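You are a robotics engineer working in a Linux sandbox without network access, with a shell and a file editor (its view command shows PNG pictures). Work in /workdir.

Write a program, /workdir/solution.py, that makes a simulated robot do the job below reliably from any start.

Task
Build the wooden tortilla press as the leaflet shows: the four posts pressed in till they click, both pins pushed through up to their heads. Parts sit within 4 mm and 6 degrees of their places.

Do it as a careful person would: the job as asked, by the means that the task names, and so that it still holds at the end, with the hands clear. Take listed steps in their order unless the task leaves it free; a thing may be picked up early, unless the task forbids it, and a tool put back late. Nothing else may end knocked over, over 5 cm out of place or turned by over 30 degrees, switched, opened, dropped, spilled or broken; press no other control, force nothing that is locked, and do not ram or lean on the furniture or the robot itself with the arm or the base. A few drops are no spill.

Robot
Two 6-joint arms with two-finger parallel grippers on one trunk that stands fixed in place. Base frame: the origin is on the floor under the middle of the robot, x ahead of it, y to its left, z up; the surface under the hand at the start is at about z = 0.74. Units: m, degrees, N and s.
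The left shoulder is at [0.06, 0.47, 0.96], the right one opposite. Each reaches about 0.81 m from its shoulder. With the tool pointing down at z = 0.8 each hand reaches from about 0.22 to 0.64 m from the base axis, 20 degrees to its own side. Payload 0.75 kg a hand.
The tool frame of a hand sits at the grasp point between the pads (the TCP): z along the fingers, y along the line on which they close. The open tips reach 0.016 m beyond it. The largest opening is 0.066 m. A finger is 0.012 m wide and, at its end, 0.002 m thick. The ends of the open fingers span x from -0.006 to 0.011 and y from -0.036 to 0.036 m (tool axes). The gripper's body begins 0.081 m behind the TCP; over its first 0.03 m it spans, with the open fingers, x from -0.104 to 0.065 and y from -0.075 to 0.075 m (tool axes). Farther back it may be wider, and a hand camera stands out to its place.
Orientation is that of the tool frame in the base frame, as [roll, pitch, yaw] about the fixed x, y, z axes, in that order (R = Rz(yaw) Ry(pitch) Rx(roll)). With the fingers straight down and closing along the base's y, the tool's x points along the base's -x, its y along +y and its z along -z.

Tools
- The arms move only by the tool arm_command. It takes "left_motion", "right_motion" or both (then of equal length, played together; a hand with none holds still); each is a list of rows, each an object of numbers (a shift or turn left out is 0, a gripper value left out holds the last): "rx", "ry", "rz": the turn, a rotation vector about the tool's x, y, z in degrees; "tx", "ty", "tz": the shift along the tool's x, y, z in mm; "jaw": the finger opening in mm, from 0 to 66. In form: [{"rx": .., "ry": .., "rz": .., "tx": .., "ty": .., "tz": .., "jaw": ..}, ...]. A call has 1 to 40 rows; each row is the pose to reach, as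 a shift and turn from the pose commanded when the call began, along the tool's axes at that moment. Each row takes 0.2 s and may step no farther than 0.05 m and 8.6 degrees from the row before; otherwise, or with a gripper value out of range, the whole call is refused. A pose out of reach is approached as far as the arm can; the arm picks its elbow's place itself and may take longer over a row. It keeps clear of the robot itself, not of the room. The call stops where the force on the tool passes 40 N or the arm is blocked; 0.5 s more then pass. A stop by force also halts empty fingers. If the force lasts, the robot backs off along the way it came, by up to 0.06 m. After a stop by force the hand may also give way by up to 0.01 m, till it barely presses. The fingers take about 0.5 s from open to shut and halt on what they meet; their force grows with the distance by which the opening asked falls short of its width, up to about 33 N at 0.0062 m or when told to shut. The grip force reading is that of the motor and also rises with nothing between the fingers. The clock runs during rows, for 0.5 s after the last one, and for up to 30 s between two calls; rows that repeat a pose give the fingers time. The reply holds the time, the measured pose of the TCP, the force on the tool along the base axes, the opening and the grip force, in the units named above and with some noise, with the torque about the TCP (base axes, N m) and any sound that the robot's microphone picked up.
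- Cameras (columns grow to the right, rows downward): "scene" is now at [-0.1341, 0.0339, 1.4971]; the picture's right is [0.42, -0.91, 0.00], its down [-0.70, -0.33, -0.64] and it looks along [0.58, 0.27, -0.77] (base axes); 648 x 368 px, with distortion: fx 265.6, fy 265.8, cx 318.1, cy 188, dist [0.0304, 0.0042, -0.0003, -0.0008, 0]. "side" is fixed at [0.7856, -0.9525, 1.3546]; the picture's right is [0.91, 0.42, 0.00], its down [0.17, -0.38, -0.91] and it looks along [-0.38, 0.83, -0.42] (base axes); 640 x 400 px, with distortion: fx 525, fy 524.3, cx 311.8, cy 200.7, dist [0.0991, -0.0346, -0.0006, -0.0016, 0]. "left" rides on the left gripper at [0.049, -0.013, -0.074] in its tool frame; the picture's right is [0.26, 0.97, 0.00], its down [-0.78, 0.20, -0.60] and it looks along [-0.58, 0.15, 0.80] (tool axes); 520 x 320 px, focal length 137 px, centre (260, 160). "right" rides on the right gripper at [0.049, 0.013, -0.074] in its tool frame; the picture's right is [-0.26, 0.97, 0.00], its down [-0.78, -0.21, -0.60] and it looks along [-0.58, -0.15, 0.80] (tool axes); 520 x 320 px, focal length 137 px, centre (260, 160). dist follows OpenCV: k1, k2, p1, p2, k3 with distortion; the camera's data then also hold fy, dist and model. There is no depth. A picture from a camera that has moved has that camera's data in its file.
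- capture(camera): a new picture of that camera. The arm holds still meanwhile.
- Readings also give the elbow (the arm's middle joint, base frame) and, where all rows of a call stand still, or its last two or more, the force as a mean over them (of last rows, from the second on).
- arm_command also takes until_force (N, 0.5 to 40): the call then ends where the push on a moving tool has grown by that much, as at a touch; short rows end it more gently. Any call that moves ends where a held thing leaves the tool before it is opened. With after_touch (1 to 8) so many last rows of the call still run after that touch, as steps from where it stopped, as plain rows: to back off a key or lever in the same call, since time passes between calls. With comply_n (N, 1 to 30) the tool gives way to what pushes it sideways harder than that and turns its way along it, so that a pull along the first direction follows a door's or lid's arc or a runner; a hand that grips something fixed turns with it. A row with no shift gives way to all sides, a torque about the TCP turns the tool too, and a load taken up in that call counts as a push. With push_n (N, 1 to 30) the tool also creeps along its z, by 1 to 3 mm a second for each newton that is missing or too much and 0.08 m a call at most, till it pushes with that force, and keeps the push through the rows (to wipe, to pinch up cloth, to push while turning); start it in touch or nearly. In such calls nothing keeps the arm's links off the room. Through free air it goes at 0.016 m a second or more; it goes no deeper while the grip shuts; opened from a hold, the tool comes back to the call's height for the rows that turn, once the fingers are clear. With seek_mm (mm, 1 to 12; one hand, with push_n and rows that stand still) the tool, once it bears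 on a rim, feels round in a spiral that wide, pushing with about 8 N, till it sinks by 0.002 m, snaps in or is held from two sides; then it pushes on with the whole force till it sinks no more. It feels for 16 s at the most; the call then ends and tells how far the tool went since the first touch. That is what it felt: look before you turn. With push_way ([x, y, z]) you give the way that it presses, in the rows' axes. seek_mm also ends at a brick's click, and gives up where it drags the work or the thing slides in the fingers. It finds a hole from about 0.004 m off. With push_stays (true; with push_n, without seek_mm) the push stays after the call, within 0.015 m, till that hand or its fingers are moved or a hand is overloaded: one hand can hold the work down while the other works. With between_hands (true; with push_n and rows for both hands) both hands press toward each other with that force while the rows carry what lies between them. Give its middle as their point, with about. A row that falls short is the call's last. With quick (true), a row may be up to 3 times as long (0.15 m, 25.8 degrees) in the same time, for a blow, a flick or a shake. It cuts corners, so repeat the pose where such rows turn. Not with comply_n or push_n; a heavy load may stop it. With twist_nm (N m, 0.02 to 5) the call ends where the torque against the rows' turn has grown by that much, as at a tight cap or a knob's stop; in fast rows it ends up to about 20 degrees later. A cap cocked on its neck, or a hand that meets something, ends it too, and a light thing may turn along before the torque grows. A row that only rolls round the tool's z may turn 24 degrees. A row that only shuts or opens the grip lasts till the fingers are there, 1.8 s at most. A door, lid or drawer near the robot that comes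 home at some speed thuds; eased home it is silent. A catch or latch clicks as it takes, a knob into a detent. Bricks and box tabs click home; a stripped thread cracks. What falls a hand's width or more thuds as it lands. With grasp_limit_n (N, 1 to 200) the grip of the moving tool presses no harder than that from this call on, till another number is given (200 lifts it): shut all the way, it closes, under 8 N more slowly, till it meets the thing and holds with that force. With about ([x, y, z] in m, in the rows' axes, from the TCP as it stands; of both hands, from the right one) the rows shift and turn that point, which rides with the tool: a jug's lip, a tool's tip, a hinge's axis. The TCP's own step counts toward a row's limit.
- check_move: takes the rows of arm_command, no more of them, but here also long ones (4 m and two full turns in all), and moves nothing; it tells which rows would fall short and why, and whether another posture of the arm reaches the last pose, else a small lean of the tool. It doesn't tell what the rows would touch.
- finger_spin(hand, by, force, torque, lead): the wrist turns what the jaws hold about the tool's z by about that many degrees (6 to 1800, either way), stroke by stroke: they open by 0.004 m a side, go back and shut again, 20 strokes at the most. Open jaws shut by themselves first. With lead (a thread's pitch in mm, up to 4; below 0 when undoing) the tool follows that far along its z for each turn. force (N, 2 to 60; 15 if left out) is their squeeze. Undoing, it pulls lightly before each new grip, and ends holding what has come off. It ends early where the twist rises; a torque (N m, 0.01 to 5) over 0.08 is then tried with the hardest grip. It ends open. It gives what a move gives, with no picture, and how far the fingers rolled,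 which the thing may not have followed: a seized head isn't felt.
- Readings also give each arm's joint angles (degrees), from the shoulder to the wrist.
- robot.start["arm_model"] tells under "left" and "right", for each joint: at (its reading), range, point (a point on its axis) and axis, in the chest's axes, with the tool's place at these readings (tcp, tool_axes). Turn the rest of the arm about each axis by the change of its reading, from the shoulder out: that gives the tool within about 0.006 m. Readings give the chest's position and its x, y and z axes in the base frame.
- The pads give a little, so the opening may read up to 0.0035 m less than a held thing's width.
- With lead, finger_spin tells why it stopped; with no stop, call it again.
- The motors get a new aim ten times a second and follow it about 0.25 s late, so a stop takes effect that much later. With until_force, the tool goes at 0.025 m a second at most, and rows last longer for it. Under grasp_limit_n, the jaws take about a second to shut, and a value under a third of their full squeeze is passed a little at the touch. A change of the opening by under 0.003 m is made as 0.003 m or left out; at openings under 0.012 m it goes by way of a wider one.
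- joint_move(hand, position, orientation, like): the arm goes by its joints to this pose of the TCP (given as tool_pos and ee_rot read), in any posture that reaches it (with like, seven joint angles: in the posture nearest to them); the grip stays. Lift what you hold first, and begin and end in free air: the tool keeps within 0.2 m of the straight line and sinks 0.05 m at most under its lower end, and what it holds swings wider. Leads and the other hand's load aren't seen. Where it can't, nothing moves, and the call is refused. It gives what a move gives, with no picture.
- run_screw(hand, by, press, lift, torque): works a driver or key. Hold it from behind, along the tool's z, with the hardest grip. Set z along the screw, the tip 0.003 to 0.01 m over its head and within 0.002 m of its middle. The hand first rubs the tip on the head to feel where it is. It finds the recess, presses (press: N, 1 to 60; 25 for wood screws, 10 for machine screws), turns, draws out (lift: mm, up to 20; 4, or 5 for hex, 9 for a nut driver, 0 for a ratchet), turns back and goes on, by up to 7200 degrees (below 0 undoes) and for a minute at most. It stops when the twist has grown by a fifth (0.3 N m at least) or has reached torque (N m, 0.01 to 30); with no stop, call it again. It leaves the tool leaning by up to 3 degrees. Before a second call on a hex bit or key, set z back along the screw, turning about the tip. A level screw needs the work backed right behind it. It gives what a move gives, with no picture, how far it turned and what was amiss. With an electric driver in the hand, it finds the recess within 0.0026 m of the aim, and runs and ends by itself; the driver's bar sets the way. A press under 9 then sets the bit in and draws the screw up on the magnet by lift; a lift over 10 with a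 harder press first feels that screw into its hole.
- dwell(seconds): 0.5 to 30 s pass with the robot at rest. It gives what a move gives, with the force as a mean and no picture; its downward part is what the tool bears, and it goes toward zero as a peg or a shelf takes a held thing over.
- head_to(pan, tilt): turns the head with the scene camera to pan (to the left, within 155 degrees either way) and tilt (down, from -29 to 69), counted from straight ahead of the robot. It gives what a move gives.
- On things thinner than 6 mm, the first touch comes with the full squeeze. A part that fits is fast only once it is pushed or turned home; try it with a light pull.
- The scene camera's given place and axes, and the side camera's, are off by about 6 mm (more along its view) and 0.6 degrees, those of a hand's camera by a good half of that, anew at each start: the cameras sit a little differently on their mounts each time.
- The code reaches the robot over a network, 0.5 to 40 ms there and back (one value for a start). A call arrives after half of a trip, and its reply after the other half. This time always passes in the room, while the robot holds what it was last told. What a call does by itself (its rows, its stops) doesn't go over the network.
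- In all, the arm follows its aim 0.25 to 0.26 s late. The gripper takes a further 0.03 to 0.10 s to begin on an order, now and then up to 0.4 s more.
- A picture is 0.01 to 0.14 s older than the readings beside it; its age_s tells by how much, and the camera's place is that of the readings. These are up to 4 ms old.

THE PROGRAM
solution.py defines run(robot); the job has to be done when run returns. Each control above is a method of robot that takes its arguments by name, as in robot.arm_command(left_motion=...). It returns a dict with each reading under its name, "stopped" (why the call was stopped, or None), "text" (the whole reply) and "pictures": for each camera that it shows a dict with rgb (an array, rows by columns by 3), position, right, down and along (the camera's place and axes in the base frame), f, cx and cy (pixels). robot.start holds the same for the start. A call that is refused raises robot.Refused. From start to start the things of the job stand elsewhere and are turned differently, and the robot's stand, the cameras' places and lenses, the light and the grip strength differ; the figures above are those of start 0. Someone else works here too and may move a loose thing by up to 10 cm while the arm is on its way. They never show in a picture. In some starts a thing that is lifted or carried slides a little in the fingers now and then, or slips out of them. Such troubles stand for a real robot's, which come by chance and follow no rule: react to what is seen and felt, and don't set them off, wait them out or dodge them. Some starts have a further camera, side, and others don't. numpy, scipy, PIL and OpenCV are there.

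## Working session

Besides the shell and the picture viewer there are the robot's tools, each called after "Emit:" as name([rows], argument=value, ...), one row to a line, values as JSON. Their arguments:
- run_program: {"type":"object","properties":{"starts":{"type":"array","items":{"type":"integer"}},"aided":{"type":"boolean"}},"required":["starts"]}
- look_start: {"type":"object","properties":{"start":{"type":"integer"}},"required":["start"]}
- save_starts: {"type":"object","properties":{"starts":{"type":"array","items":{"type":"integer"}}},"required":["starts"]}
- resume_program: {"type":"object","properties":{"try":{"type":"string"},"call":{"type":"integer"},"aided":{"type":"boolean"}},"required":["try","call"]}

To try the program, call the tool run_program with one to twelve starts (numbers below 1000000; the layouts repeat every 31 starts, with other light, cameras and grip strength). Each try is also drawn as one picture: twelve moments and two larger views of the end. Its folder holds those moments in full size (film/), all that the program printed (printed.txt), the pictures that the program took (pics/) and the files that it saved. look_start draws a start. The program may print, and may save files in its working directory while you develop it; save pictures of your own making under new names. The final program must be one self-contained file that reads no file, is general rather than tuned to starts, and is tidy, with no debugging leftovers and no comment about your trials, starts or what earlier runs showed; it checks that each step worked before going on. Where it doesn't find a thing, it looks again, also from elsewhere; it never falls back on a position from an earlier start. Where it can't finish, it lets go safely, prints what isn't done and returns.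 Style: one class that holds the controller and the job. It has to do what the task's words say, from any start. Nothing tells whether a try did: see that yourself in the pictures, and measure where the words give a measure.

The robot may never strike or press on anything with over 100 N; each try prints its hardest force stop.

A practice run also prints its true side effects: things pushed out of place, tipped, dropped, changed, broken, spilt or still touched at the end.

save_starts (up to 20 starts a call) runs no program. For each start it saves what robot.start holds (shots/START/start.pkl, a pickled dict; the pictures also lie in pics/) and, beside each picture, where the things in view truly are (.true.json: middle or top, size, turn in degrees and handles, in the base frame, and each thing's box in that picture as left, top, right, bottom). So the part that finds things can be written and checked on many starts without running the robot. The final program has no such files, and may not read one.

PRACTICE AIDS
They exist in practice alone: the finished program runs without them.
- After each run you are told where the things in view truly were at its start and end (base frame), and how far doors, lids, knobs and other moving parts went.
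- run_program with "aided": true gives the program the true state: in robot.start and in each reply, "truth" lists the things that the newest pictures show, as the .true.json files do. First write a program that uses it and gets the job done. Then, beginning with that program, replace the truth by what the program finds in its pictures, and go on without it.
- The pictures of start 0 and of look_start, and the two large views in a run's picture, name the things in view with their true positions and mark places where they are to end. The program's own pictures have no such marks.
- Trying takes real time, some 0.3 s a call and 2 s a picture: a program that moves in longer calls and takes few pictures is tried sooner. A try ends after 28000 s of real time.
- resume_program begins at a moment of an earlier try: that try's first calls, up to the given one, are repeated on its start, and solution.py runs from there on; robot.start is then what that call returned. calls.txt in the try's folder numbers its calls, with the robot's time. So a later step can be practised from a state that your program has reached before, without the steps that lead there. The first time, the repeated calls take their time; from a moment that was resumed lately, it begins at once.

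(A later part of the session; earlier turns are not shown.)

```bash
cd /workdir; for s in 7 28 3; do echo == $s; tail -n +18 runs/011_start$s/log.txt | cut -c1-420 ; done
```

```text
== 7
 16    26 stand_by left
 16    26 pick right short post 
 18    32   look right *short_post:1.00/110(1.5mm 1.2d)
 19    33   settle 1 calls miss [ 0.5 -1.3  0.2] [ 0.1  0.2 -0.3]
 20    33   look right *short_post:0.97/123(0.3mm 0.7d)
 21    34   settle 1 calls miss [ 0.5  0.3 -0.6] [ 0. -0. -0.]
 23    36   settle 1 calls miss [ 0.4 -1.3  0.2] [ 0.2  0.2 -0. ]
 23    36   close: miss [ 0.4 -1.3  0.2  0.2  0.2 -0. ] grip at [ 0. 12.  3.] z [-0. -1. -0.] w 0.03
 24    38   closed 28.7 32.8
 26    39   look right *short_post:0.76/101(1.2mm 0.6d)
 26    39 stand_by left
 26    39 hand_over right short post 
 29    48   look right *short_post:0.81/98(0.3mm 0.8d)
 31    52   look left pin:0.26/130 pin:0.43/102 short_post:0.46/46 *short_post:0.96/27(3.6mm 0.1d)
 32    53   settle 1 calls miss [-0.7 -0.   0.4] [ 0.1  0.1 -0.2]
 33    53   look left pin:0.36/106 *short_post:0.74/35(0.4mm 0.2d) pin:0.33/140
 35    55   settle 1 calls miss [ 0.1  1.  -0.5] [ 0.1 -0.1 -0.1]
 35    55   close: miss [ 0.1  1.  -0.5  0.1 -0.1 -0.1] grip at [-4.  0. 36.] z [ 0.  0. -1.] w 0.0146
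 36    56   closed 14.200000000000001 32.4
 39    59   look right *short_post:0.89/65(3.2mm 0.5d)
 40    59   look left pin:0.42/114 pin:0.24/98 *short_post:0.72/36(0.8mm 0.5d)
 40    59 stand_by right
 41    64 approach left green post 1 short post
 43    66   look left *base:0.94/332(0.3mm 0.2d) short_post:0.46/94 *short_post:0.60/35(0.3mm 0.2d) pin:0.45/123
 47    70   settle 4 calls miss [ 0.2 -0.1  0.7] [ 0.  -0.1 -0.3]
 48    70   look left *base:0.97/340(0.3mm 0.1d) short_post:0.30/57 *short_post:0.74/35(0.3mm 0.2d)
 48    70    hover lead off [ 0.7  0.  20.4] rot [0.  0.1 0.2] F [ 2.8 -4.4 -0.5] aim-read [ 0.3 -0.6  0.4 -0.3  0.1 -0.2] w 14.2
 49    71   settle 1 calls miss [-0.  -0.3  0.1] [ 0.1 -0.1 -0.2]
 50    71   look left *base:0.94/342(0.2mm 0.1d) *short_post:0.67/36(0.1mm 0.2d) short_post:0.22/58
 50    71    hover lead off [-0.   0.4 21.1] rot [0.1 0.2 0.1] F [-2.9  3.3  1. ] aim-read [ 0.3  0.6 -0.5 -0.2  0.2  0.4] w 14.2
 54    74   settle 4 calls miss [0.3 0.6 0.3] [-0.  -0.1 -0.2]
 55    75    down 16 lead off [-0.1  1.9 16.6] rot [ 0.2 -0.  -0.2] F [-2.4  4.2  0.5] aim-read [-0.2  0.6 -0.2  0.  -0.1 -0.1] w 14.2
 56    76    down 12 lead off [-1.6  2.4 15.4] rot [ 0.3  0.3 -0.3] F [-0.5 -0.6 10.7] aim-read [ 0.3  0.9  0.8  0.2 -0.2 -0.6] w 14.2
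 57    77    down 8 lead off [-1.7  2.3 15.4] rot [ 0.4  0.4 -0.2] F [-0.7  0.7 14.8] aim-read [ 0.3  1.4  0.7  0.2 -0.6 -0.5] w 14.2
 58    77   look left *base:0.93/348(0.4mm 0.2d) *short_post:0.69/36(0.1mm 0.1d) short_post:0.26/60
 58    77    seen lead off [-1.   2.6 15.7] rot [ 0.5  0.3 -0.4] F [-0.7  0.7 14.8] aim-read [ 0.3  1.4  0.7  0.2 -0.6 -0.5] w 14.2
 59    78    push 0 lead off [-6.3  2.5 14.7] rot [ 1.   0.9 -0.1] F [-2.8  4.1 20.4] aim-read [-0.1  2.3  0.9  0.2 -0.9 -0.7] w 14.2
 60    80    push 4 lead off [-7.4  2.4 13.9] rot [1.1 1.1 0.2] F [-0.6  6.3 23. ] aim-read [-0.7  2.6  1.  -0.3 -0.5 -0.4] w 14.2
 61    81    push 8 lead off [-7.7  2.2 13.7] rot [1.1 1.  0.4] F [ 0.6  4.8 24. ] aim-read [-0.8  2.9  1.4 -0.2 -0.5 -0.3] w 14.2
 62    82    push 12 lead off [-9.7  2.2 12.6] rot [1.1 1.2 0.3] F [ 2.7  3.  25. ] aim-read [-0.9  3.1  1.7 -0.2 -0.2 -0.5] w 14.2
 63    83    push 16 lead off [-10.1   1.7  11.4] rot [1.1 1.4 0.4] F [ 2.6  1.3 26.6] aim-read [-1.   3.5  1.8 -0.3  0.2 -0.4] w 14.2
 64    84    push 20 lead off [-10.2   1.7   9.7] rot [1.1 1.3 0.4] F [ 4.6 -1.6 26.7] aim-read [-1.   3.6  2.1 -0.2  0.5 -0.5] w 14.2
 65    85    push 24 lead off [-3.4 -1.3 -2.7] rot [-0.2  0.4  0.2] F [ 6.4 -6.5 17.6] aim-read [-0.5  2.5  2.1 -0.4  0.6  0.1] w 14.2
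 66    86    push 28 lead off [-3.4 -1.1 -2.7] rot [-0.   0.3  0.1] F [ 7.1 -8.  13.2] aim-read [-0.6  1.6  2.2 -0.3  0.5  0.3] w 14.2
 67    87    push 32 lead off [-3.4 -1.2 -2.8] rot [0.1 0.5 0. ] F [ 8.5 -7.8 13.6] aim-read [-0.6  2.1  2.1 -0.2  0.8  0.3] w 14.2
 68    87   look left *base:0.93/369(0.6mm 0.3d) *short_post:0.44/16(0.0mm 0.0d)
 68    87    seen lead off [-3.1 -0.7 -2.8] rot [0.2 0.4 0. ] F [ 8.5 -7.8 13.6] aim-read [-0.6  2.1  2.1 -0.2  0.8  0.3] w 14.2
 68    87 [{'name': 'press base', 'centre': [0.401, 0.11, 0.751], 'size': [0.26, 0.17, 0.022], 'yaw': -8.0, 'tilt': 0, 'foot_top_z': [0.74, 0.762]}, {'name': 'short post', 'centre': [0.378, -0.215, 0.747], 'size': [0.03, 0.015, 0.062], 'yaw': 172.0, 'tilt': 90, 'foot_top_z': [0.74, 0.755]}, {'name': 'short post', 'centre': [0.302, 0.101, 0.791], 'size': [0.03, 0.015, 0.062], 'yaw': 172.0, 'tilt': 14, 'foot_top_z': [0
 72    90   look left pin:0.45/75 *short_post:0.00/30(0.0mm 0.0d) short_post:0.23/60
 72    90 stand_by left
 73    94 pick right short post 
 75    98   look right *short_post:0.99/105(0.5mm 0.3d)
 76    99   settle 1 calls miss [ 0.1 -0.4  0.4] [ 0.2  0.1 -0.3]
 77    99   look right *short_post:0.98/120(0.2mm 0.4d)
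 78   100   settle 1 calls miss [ 0.5 -0.1  0.2] [0.1 0.2 0.2]
 81   103   settle 2 calls miss [ 0.5 -1.1  0.6] [-0.1  0.1 -0. ]
 81   103   close: miss [ 0.5 -1.1  0.6 -0.1  0.1 -0. ] grip at [ 0.  10.6  0. ] z [ 0.  -1.   0.3] w 0.03
 82   104   closed 28.7 33.3
 84   106   look right *short_post:0.89/105(0.5mm 0.6d)
 84   106 stand_by left
 84   106 hand_over right short post 
 86   109   look right *short_post:0.87/108(0.2mm 0.4d) short_post:0.05/97
 88   113   look left *short_post:0.46/26(0.1mm 0.8d)
 88   113    SETBACK in hand_over : short post not where expected
 88   113 stand_by left
 89   117 hand_over right short post 
 91   118   look right *short_post:0.94/109(0.1mm 0.3d) short_post:0.04/94
 93   121   look left rest:0.36/45 *short_post:0.52/27(4.5mm 1.3d)
 93   121    SETBACK in hand_over : short post not where expected
 93   121 stand_by left
 94   125 hand_over right short post 
 96   126   look right *short_post:0.89/106(0.2mm 0.8d) short_post:0.06/102
 98   130   look left rest:0.43/49 *short_post:0.54/26(4.1mm 0.9d)
 99   131   settle 1 calls miss [-0.3  1.1  0.5] [-0.3  0.   0. ]
100   131   look left *short_post:0.60/30(0.4mm 0.5d)
102   133   settle 1 calls miss [-0.5  0.1  0.3] [ 0.1 -0.2 -0.1]
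102   133   close: miss [-0.4  0.2  0.2  0.1 -0.2 -0.1] grip at [-4.  0. 30.] z [ 0.  0. -1.] w 0.0146
103   134   closed 14.5 32.4
106   137   look right *short_post:0.85/77(3.2mm 0.1d) short_post:0.08/71
107   137   look left *short_post:0.52/42(0.4mm 0.2d)
107   137 stand_by right
108   141 approach left green post 2 short post
110   145   look left *base:0.96/347(0.8mm 0.3d) pin:0.43/131 *short_post:0.68/41(2.0mm 0.8d) short_post:0.00/65
114   148   settle 4 calls miss [0.5 2.7 0.8] [-0.4  0.1  0.1]
115   148   look left *base:0.95/348(0.5mm 0.1d) pin:0.19/86 *short_post:0.88/42(0.6mm 0.7d) short_post:0.02/64
115   148    hover lead off [ 0.5 -2.4 19.9] rot [-0.6 -0.6 -0.2] F [ 0.3  0.8 -2.6] aim-read [-0.3 -0.5 -0.5  0.   0.2  0.3] w 14.5
119   152   settle 4 calls miss [ 0.  -0.1 -1.4] [-0.1  0.1 -0. ]
120   152   look left *base:0.96/342(0.4mm 0.2d) *short_post:0.77/43(0.3mm 0.6d) pin:0.26/104 short_post:0.06/61
120   152    hover lead off [-0.1  0.3 22.7] rot [-0.1 -0.4 -0.1] F [-2.5  2.6  0.5] aim-read [ 0.3  0.6 -0.3 -0.1  0.   0.4] w 14.5
121   153   settle 1 calls miss [-0.6 -0.4  0.3] [ 0.2 -0.1 -0. ]
122   154    down 16 lead off [-0.6  0.7 16.5] rot [0.3 0.2 0. ] F [-0.1  0.4  1.7] aim-read [-0.3  0.7  0.3  0.3  0.2 -0.5] w 14.5
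123   154    down 12 lead off [-0.5 -0.2 12.8] rot [ 0.2  0.1 -0.1] F [ 1.4 -0.3  2.5] aim-read [-0.3  0.8  0.3  0.2  0.1 -0.6] w 14.5
124   155    down 8 lead off [-0.5 -0.3  8.3] rot [-0.2 -0.1 -0. ] F [-3.   4.3  2.3] aim-read [-0.3  0.5 -0.2 -0.  -0.5 -0.3] w 14.5
125   155   look left *base:0.96/358(0.8mm 0.2d) *short_post:0.79/42(0.2mm 0.3d) pin:0.22/66 short_post:0.02/59
125   155    seen lead off [-0.3  0.2  8.6] rot [-0.2 -0.2 -0.1] F [-3.   4.3  2.3] aim-read [-0.3  0.5 -0.2 -0.  -0.5 -0.3] w 14.5
126   173 time: 173.0
left_tool_pos: [0.3072, 0.1494, 0.7925]
left_ee_rot: [-177.6, 0.9, 173.7]
left_wrist_force: [-0.4, 2.1, 7.1]
left_mean force: [-0.69, 1.74, 9.17]
left_ft_torque: [0.02, -0.1, -0.05]
left_gripper_width: 0.0142
left_grip_force: 32.8
left_joint angles: [51.8, 25.9, 0.0, 109.1, 1.7, 42.7, 44.3]
left_elbow: [0.174, 0.3249, 1.2039]
right_tool_pos: [0.4208, -0.4077, 1.0714]
right_ee_rot: [179.7, 10.6, -170.3]
right_wrist_force: [0.3, 0.5, -0.4]
right_mean force: [0.91, 0.41, -0.5]
right_ft_torque: [-0.01, -0.01, -0.04]
right_gripper_width: 0.0459
right_grip_force: 0.0
right_joint angles: 
126   173    seek lead off [-1.2  2.   2.9] rot [1.4 1.4 0.2] F [-0.4  2.1  7.1] aim-read [ 0. -0. -0. -0. -0. -0.] w 14.2
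127   173   look left *base:0.92/363(1.1mm 0.4d) *short_post:0.75/32(0.2mm 0.1d) pin:0.26/66 short_post:0.01/59
127   173    seen lead off [-0.7  1.7  2.8] rot [1.5 1.3 0.3] F [-0.4  2.1  7.1] aim-read [ 0. -0. -0. -0. -0. -0.] w 14.2
127   173 [{'name': 'press base', 'centre': [0.402, 0.109, 0.751], 'size': [0.26, 0.17, 0.022], 'yaw': -8.0, 'tilt': 0, 'foot_top_z': [0.74, 0.762]}, {'name': 'short post', 'centre': [0.304, 0.147, 0.778], 'size': [0.03, 0.015, 0.062], 'yaw': 172.0, 'tilt': 2, 'foot_top_z': [0.747, 0.809]}, {'name': 'short post', 'centre': [0.334, 0.098, 0.777], 'size': [0.03, 0.015, 0.062], 'yaw': 128.0, 'tilt': 90, 'foot_top_z': [0
131   178   look left *short_post:0.90/29(2.1mm 1.4d) short_post:0.01/52
== 28
 16    26 stand_by left
 16    26 pick right tall post 
 18    30   look right *tall_post:0.99/160(0.9mm 0.4d)
 19    32   settle 1 calls miss [ 0.1 -1.1  0.1] [ 0.3 -0.  -0.3]
 20    32   look right *tall_post:1.00/169(0.2mm 0.2d)
 21    33   settle 1 calls miss [ 0.8 -0.2  0.9] [0.1 0.  0.2]
 23    35   settle 1 calls miss [-0.9  0.4  0.6] [-0.  -0.2  0.2]
 23    35   close: miss [-0.9  0.4  0.5 -0.  -0.2  0.2] grip at [ 0. 12. 38.] z [-0. -1. -0.] w 0.03
 24    36   closed 28.8 32.1
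 26    37   look right *tall_post:0.97/150(0.4mm 0.4d)
 26    37 stand_by left
 26    37 hand_over right tall post 
 29    45   look right *tall_post:0.95/129(0.1mm 0.3d)
 31    49   look left pin:0.44/41 *tall_post:1.00/38(2.3mm 0.8d)
 32    50   settle 1 calls miss [-0.1  0.3  0.2] [-0.3 -0.2  0.2]
 33    50   look left pin:0.28/64 *tall_post:1.00/48(1.5mm 0.4d)
 35    52   settle 1 calls miss [-0.6 -0.3 -0.2] [ 0.2 -0.1 -0.3]
 35    52   close: miss [-0.5 -0.4 -0.2  0.2 -0.1 -0.3] grip at [-4.  0. 70.] z [ 0.  0. -1.] w 0.0146
 36    53   closed 14.0 32.8
 39    56   look right *tall_post:0.91/104(2.4mm 0.6d)
 40    56   look left *tall_post:0.85/39(0.3mm 0.6d) pin:0.17/64
 40    56 stand_by right
 41    61 approach left red post 1 tall post
 43    64   look left *base:0.97/363(0.9mm 0.2d) *tall_post:0.89/38(0.1mm 0.2d)
 46    67   settle 3 calls miss [-0.5  0.3 -0.2] [ 0. -0. -0.]
 47    67   look left *base:0.95/372(0.6mm 0.1d) *tall_post:0.81/40(0.1mm 0.0d)
 47    67    hover lead off [-0.7  0.1 21.1] rot [ 0.  0. -0.] F [ 1.5 -1.3  0.2] aim-read [-0.3 -0.4  0.5  0.2 -0.2 -0.4] w 14.0
 47    67   settle 0 calls miss [-0.7 -0.1 -0.1] [ 0. -0.  0.]
 48    67   look left *base:0.97/372(0.1mm 0.0d) *tall_post:0.79/40(0.1mm 0.1d)
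 48    67    hover lead off [-0.7  0.2 21.1] rot [ 0.1  0.  -0. ] F [ 1.5 -1.3  0.2] aim-read [-0.3 -0.4  0.5  0.2 -0.2 -0.4] w 14.0
 52    71   settle 4 calls miss [ 1.3 -0.2  1.1] [0.1 0.2 0. ]
 53    72    down 16 lead off [-1.  -0.4 17.3] rot [-0.5  0.1 -0.1] F [0.4 0.2 1.5] aim-read [-0.   0.8  0.2 -0.1  0.2 -0.1] w 14.0
 54    73    down 12 lead off [-0.5 -0.2 13.2] rot [-0.1  0.1 -0.1] F [ 0.5 -0.8  0.9] aim-read [ 0.3  0.6  0.4 -0.1 -0.1  0.2] w 14.0
 55    74    down 8 lead off [-0.7 -0.4  9.3] rot [-0.1  0.2 -0.1] F [ 0.4 -0.6  2.1] aim-read [ 0.3  0.6  0.4 -0.1 -0.1 -0.6] w 14.0
 56    74   look left *base:0.97/376(0.2mm 0.0d) *tall_post:0.89/39(0.1mm 0.1d)
 56    74    seen lead off [-0.6 -0.4  9.2] rot [-0.1  0.2 -0.1] F [ 0.4 -0.6  2.1] aim-read [ 0.3  0.6  0.4 -0.1 -0.1 -0.6] w 14.0
 57    82    !! arm_command stopped in row 10 (left hand): it sank and bears again, or is held from two sides; the commanded pose is now the measured one ['heard: snap']
 57    82 time: 81.8
left_tool_pos: [0.3453, 0.1666, 0.8077]
left_ee_rot: [179.9, 1.6, 90.2]
left_wrist_force: [0.4, -1.9, 2.1]
left_mean force: [-3.13, 2.36, 19.93]
left_ft_torque: [-0.04, -0.03, -0.04]
left_gripper_width: 0.0143
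left_grip_force: 32.8
left_joint angles: [46.3, 26.0, 0.0, 104.8, 1.4, 47.9, -44.5]
left_elbow: [0.188, 0.336, 1.204]
right_tool_pos: [0.4204, -0.4072, 1.0749]
right_ee_rot: [179.7, 10.8, -170.2]
right_wrist_force: [-0.5, 0.8, -0.8]
right_mean force: [1.17, 0.56, -0.33]
right_ft_torque: [0.01, -0.06, -0.04]
right_gripper_width: 0.0458
right_grip_force: 0.1
right_joint angles: 
 57    82    seek lead off [ -6.6  -1.5 -21. ] rot [-1.   2.5  0.5] F [ 0.4 -1.9  2.1] aim-read [0. 0. 0. 0. 0. 0.] w 14.3
 58    82   look left *base:0.92/427(0.3mm 0.1d) *tall_post:0.77/30(6.8mm 1.0d)
 58    82    seen lead off [ -1.8  -1.2 -16. ] rot [-1.   1.5  0.5] F [ 0.4 -1.9  2.1] aim-read [0. 0. 0. 0. 0. 0.] w 14.3
 58    82 [{'name': 'press base', 'centre': [0.319, 0.07, 0.751], 'size': [0.26, 0.17, 0.022], 'yaw': 89.0, 'tilt': 0, 'foot_top_z': [0.74, 0.762]}, {'name': 'short post', 'centre': [0.367, -0.336, 0.747], 'size': [0.03, 0.015, 0.062], 'yaw': 81.0, 'tilt': 90, 'foot_top_z': [0.74, 0.755]}, {'name': 'short post', 'centre': [0.5, 0.04, 0.747], 'size': [0.03, 0.015, 0.062], 'yaw': 137.0, 'tilt': 90, 'foot_top_z': [0.74,
 62    85   look left *tall_post:0.87/63(0.6mm 0.9d)
 62    85 stand_by left
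 63    89 pick right tall post 
 65    93   look right *tall_post:0.05/193(0.1mm 0.0d)
 65    93    SETBACK in pick : tall post not where expected
 67    95   look scene 
 67    95 stand_by left
 67    95 pick right tall post 
 69    96   look right *tall_post:0.84/188(1.5mm 0.5d)
 70    98   settle 1 calls miss [-0.1  1.3 -1.9] [ 0.1 -0.2 -0.1]
 71    98   look right *tall_post:0.82/196(0.2mm 0.1d)
 72    99   settle 1 calls miss [ 0.2 -0.6  0.3] [-0.2  0.   0.4]
 74   101   settle 1 calls miss [-0.9 -0.5  0.4] [0.1 0.1 0.1]
 74   101   close: miss [-0.9 -0.5  0.4  0.1  0.1  0.1] grip at [ 0.  12.6 25.8] z [-0.  -1.   0.3] w 0.03
 75   102   closed 28.8 33.5
 77   103   look right *tall_post:0.77/173(4.2mm 0.4d)
 77   103 stand_by left
 77   103 hand_over right tall post 
 79   108   look right *tall_post:0.77/173(0.3mm 0.1d)
 81   112   look left *tall_post:0.73/37(0.9mm 0.2d)
 83   114   settle 2 calls miss [1.4 0.7 0.3] [0.1 0.  0.1]
 84   114   look left *tall_post:0.72/48(0.2mm 0.2d)
 86   117   settle 1 calls miss [ 0.4 -1.   0.5] [ 0.1 -0.   0.1]
 86   117   close: miss [ 0.4 -0.9  0.5  0.1 -0.   0.1] grip at [-4.  0. 64.] z [ 0.  0. -1.] w 0.0146
 87   118   closed 14.5 32.8
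 90   120   look right *tall_post:0.79/155(3.6mm 1.0d)
 91   120   look left *tall_post:0.69/56(0.9mm 0.1d)
 91   120 stand_by right
 92   125 approach left red post 2 tall post
 94   130   look left *base:0.99/273(0.3mm 0.1d) *tall_post:0.85/55(0.6mm 0.2d)
 97   133   settle 3 calls miss [-0.1 -0.   0.5] [0.  0.1 0.4]
 98   133   look left *base:0.98/273(0.1mm 0.1d) *tall_post:0.93/55(0.3mm 0.1d)
 98   133    hover lead off [-0.3 -0.1 20.6] rot [-0.1 -0.1 -0.4] F [ 0.6 -0.2 -2.8] aim-read [-0.3 -0.5 -0.4  0.1 -0.1 -0.3] w 14.3
 98   133   settle 0 calls miss [-0.3  0.1  0.4] [-0.1  0.1  0.4]
 99   133   look left *base:0.99/274(0.3mm 0.1d) *tall_post:0.91/54(0.1mm 0.1d)
 99   133    hover lead off [-0.5 -0.1 20.6] rot [-0.1 -0.2 -0.4] F [ 0.6 -0.2 -2.8] aim-read [-0.3 -0.5 -0.4  0.1 -0.1 -0.3] w 14.3
 99   133   settle 0 calls miss [-0.5  0.1 -0.6] [-0.1  0.2  0.4]
100   134    down 16 lead off [-0.1 -0.1 15.5] rot [-0.2  0.   0.1] F [-0.6  1.1  0.9] aim-read [ 0.4  0.5  0.2 -0.3  0.2  0.1] w 14.3
101   135    down 12 lead off [-0.4 -0.4 12. ] rot [-0.2  0.   0.1] F [-0.3 -1.   1.1] aim-read [ 0.4  0.5  0.4 -0.3  0.   0.5] w 14.3
102   136    down 8 lead off [-0.7 -0.3  8.8] rot [-0.2  0.1  0.1] F [-0.8 -1.2  1.6] aim-read [ 0.3  0.6  0.4 -0.2  0.   0.4] w 14.3
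103   136   look left *base:1.00/273(0.3mm 0.1d) *tall_post:0.91/54(0.1mm 0.1d)
103   136    seen lead off [-0.6 -0.4  8.8] rot [-0.2  0.1  0.2] F [-0.8 -1.2  1.6] aim-read [ 0.3  0.6  0.4 -0.2  0.   0.4] w 14.3
104   137    push 0 lead off [-0.6 -0.7  1.2] rot [-0.2  0.1  0.3] F [-0.7 -0.6  4.7] aim-read [ 0.3  0.6  0.5 -0.2 -0.1  0.6] w 14.3
105   138    push 4 lead off [-0.5 -0.9  1. ] rot [-0.3  0.1  0.3] F [ 0.  -0.3  9. ] aim-read [ 0.3  0.9  0.6 -0.3 -0.   0.7] w 14.3
106   139    push 8 lead off [-0.4 -1.   0.9] rot [-0.2  0.2  0.3] F [ 1.2 -1.5 13.1] aim-read [ 0.2  1.3  0.8 -0.2  0.2  0.4] w 14.3
107   140    push 12 lead off [-0.4 -0.8  0.8] rot [-0.2  0.2 -0.1] F [ 1.5 -0.1 15.2] aim-read [-0.3  1.6  1.  -0.2  0.2  0.1] w 14.3
108   141    !! arm_command None ['heard: snap']
108   141    push 16 lead off [ 0.2 -0.4  0.1] rot [-0.1 -0.  -0.2] F [-1.3  3.5 17.3] aim-read [-0.3  1.8  0.5 -0.2  0.  -0.3] w 14.3
109   142    push 20 lead off [ 0.2 -0.7  0.1] rot [-0.2 -0.  -0.2] F [-2.8  2.8 18.7] aim-read [-0.3  2.2  0.7 -0.4  0.1 -0.3] w 14.3
110   142    push 24 lead off [ 0.3 -0.7  0.1] rot [-0.2 -0.1 -0.2] F [-0.6  2.5 26. ] aim-read [-0.2  2.4  1.  -0.5 -0.  -0.2] w 14.3
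111   143    push 28 lead off [ 0.3 -0.5 -0.1] rot [ 0.  -0.   0.1] F [-1.3  1.9 25.6] aim-read [ 0.2  2.7  1.2 -0.2 -0.1 -0.2] w 14.3
112   144    push 32 lead off [ 0.4 -0.9 -0.8] rot [-0.2 -0.   0.1] F [ 3.5 -1.9 25.1] aim-read [-0.3  2.1  2.1 -0.3 -0.1 -0. ] w 14.5
113   144   look left *base:0.99/285(0.8mm 0.1d) *tall_post:0.85/55(0.2mm 0.2d)
113   144    seen lead off [-0.2 -0.4 -0.9] rot [-0.1  0.   0.1] F [ 3.5 -1.9 25.1] aim-read [-0.3  2.1  2.1 -0.3 -0.1 -0. ] w 14.5
113   144 [{'name': 'press base', 'centre': [0.319, 0.07, 0.751], 'size': [0.26, 0.17, 0.022], 'yaw': 89.0, 'tilt': 0, 'foot_top_z': [0.74, 0.762]}, {'name': 'short post', 'centre': [0.367, -0.336, 0.747], 'size': [0.03, 0.015, 0.062], 'yaw': 81.0, 'tilt': 90, 'foot_top_z': [0.74, 0.755]}, {'name': 'short post', 'centre': [0.5, 0.04, 0.747], 'size': [0.03, 0.015, 0.062], 'yaw': 137.0, 'tilt': 90, 'foot_top_z': [0.74,
117   148   look left tall_post:0.30/50 *tall_post:1.00/48(2.1mm 2.7d)
== 3
 18    29   look right *tall_post:0.72/169(0.9mm 1.3d)
 22    33   settle 4 calls miss [-1.3 -0.1 -0.1] [-0.1 -0.1  0.1]
 23    34 pressed [ 0.  -0.9 -1.1  0.1 -0.1 -0.3] [ 0.   1.4 13.7]
 24    38 dragged [-5.1 -6.1  0. ] wanted [-8.1 -3.9  0. ] [3.6 0.7 4.7]
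 26    40   look right 
 29    42   look right *tall_post:0.94/143(0.6mm 0.8d)
 29    42 part moved [[-0.2  0.  -0.2]] [-0.2 -0.6 -0. ]
 31    44   look right *tall_post:0.63/160(0.3mm 0.1d)
 32    45   settle 1 calls miss [0.1 0.5 0.2] [0.2 0.  0. ]
 33    46 pressed [ 0.2  1.3 -0.5 -0.1  0.1 -0.3] [-2.9 -2.3 20.1]
 34    51 dragged [-4.6 -8.4  0.3] wanted [-8.1 -3.9  0. ] [ 4.9 -0.9  9.9]
 36    52   look right 
 39    54   look right *tall_post:0.92/140(0.8mm 0.5d)
 39    54 part moved [[-0.7  0.1 -0.1]] [-0.1 -0.2 -0. ]
 41    56   look right *tall_post:0.71/162(1.0mm 0.7d)
 44    59   settle 3 calls miss [ 0.5 -0.1  0.1] [0.  0.2 0.2]
 45    60 pressed [ 0.3 -0.  -0.6 -0.   0.1 -0.1] [-2.2 -2.7 10.7]
 46    65 dragged [-6.  -5.1  0.2] wanted [-8.1 -3.9  0. ] [1.5 1.2 0.3]
 48    66   look right pin:0.35/62
 51    68   look right *tall_post:0.98/139(0.8mm 0.7d)
 51    68 part moved [[-0.1 -0.3 -0.1]] [-0.1 -0.5  0.1]
```

```bash
cd /workdir && ls && wc -l src/*.py dev/*.py
```

```text
dev
mk
pics
py
runs
shots
solution.py
src
start0
tmp
   236 src/a_geom.py
   155 src/b_shapes.py
    19 src/bb_steps.py
   183 src/c_vision.py
   243 src/d_sense.py
   159 src/f_move.py
   164 src/g_plan.py
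   113 src/h_hands.py
    72 dev/ba.py
    16 dev/cal1.py
    30 dev/e1.py
    77 dev/e2.py
    31 dev/fit1.py
     7 dev/load.py
    61 dev/log.py
    30 dev/models.py
     8 dev/mont.py
    14 dev/planstat.py
    15 dev/shares.py
    32 dev/truth.py
    38 dev/view.py
    31 dev/vis0.py
   105 dev/vis1.py
    93 dev/xlib.py
  1932 total
```

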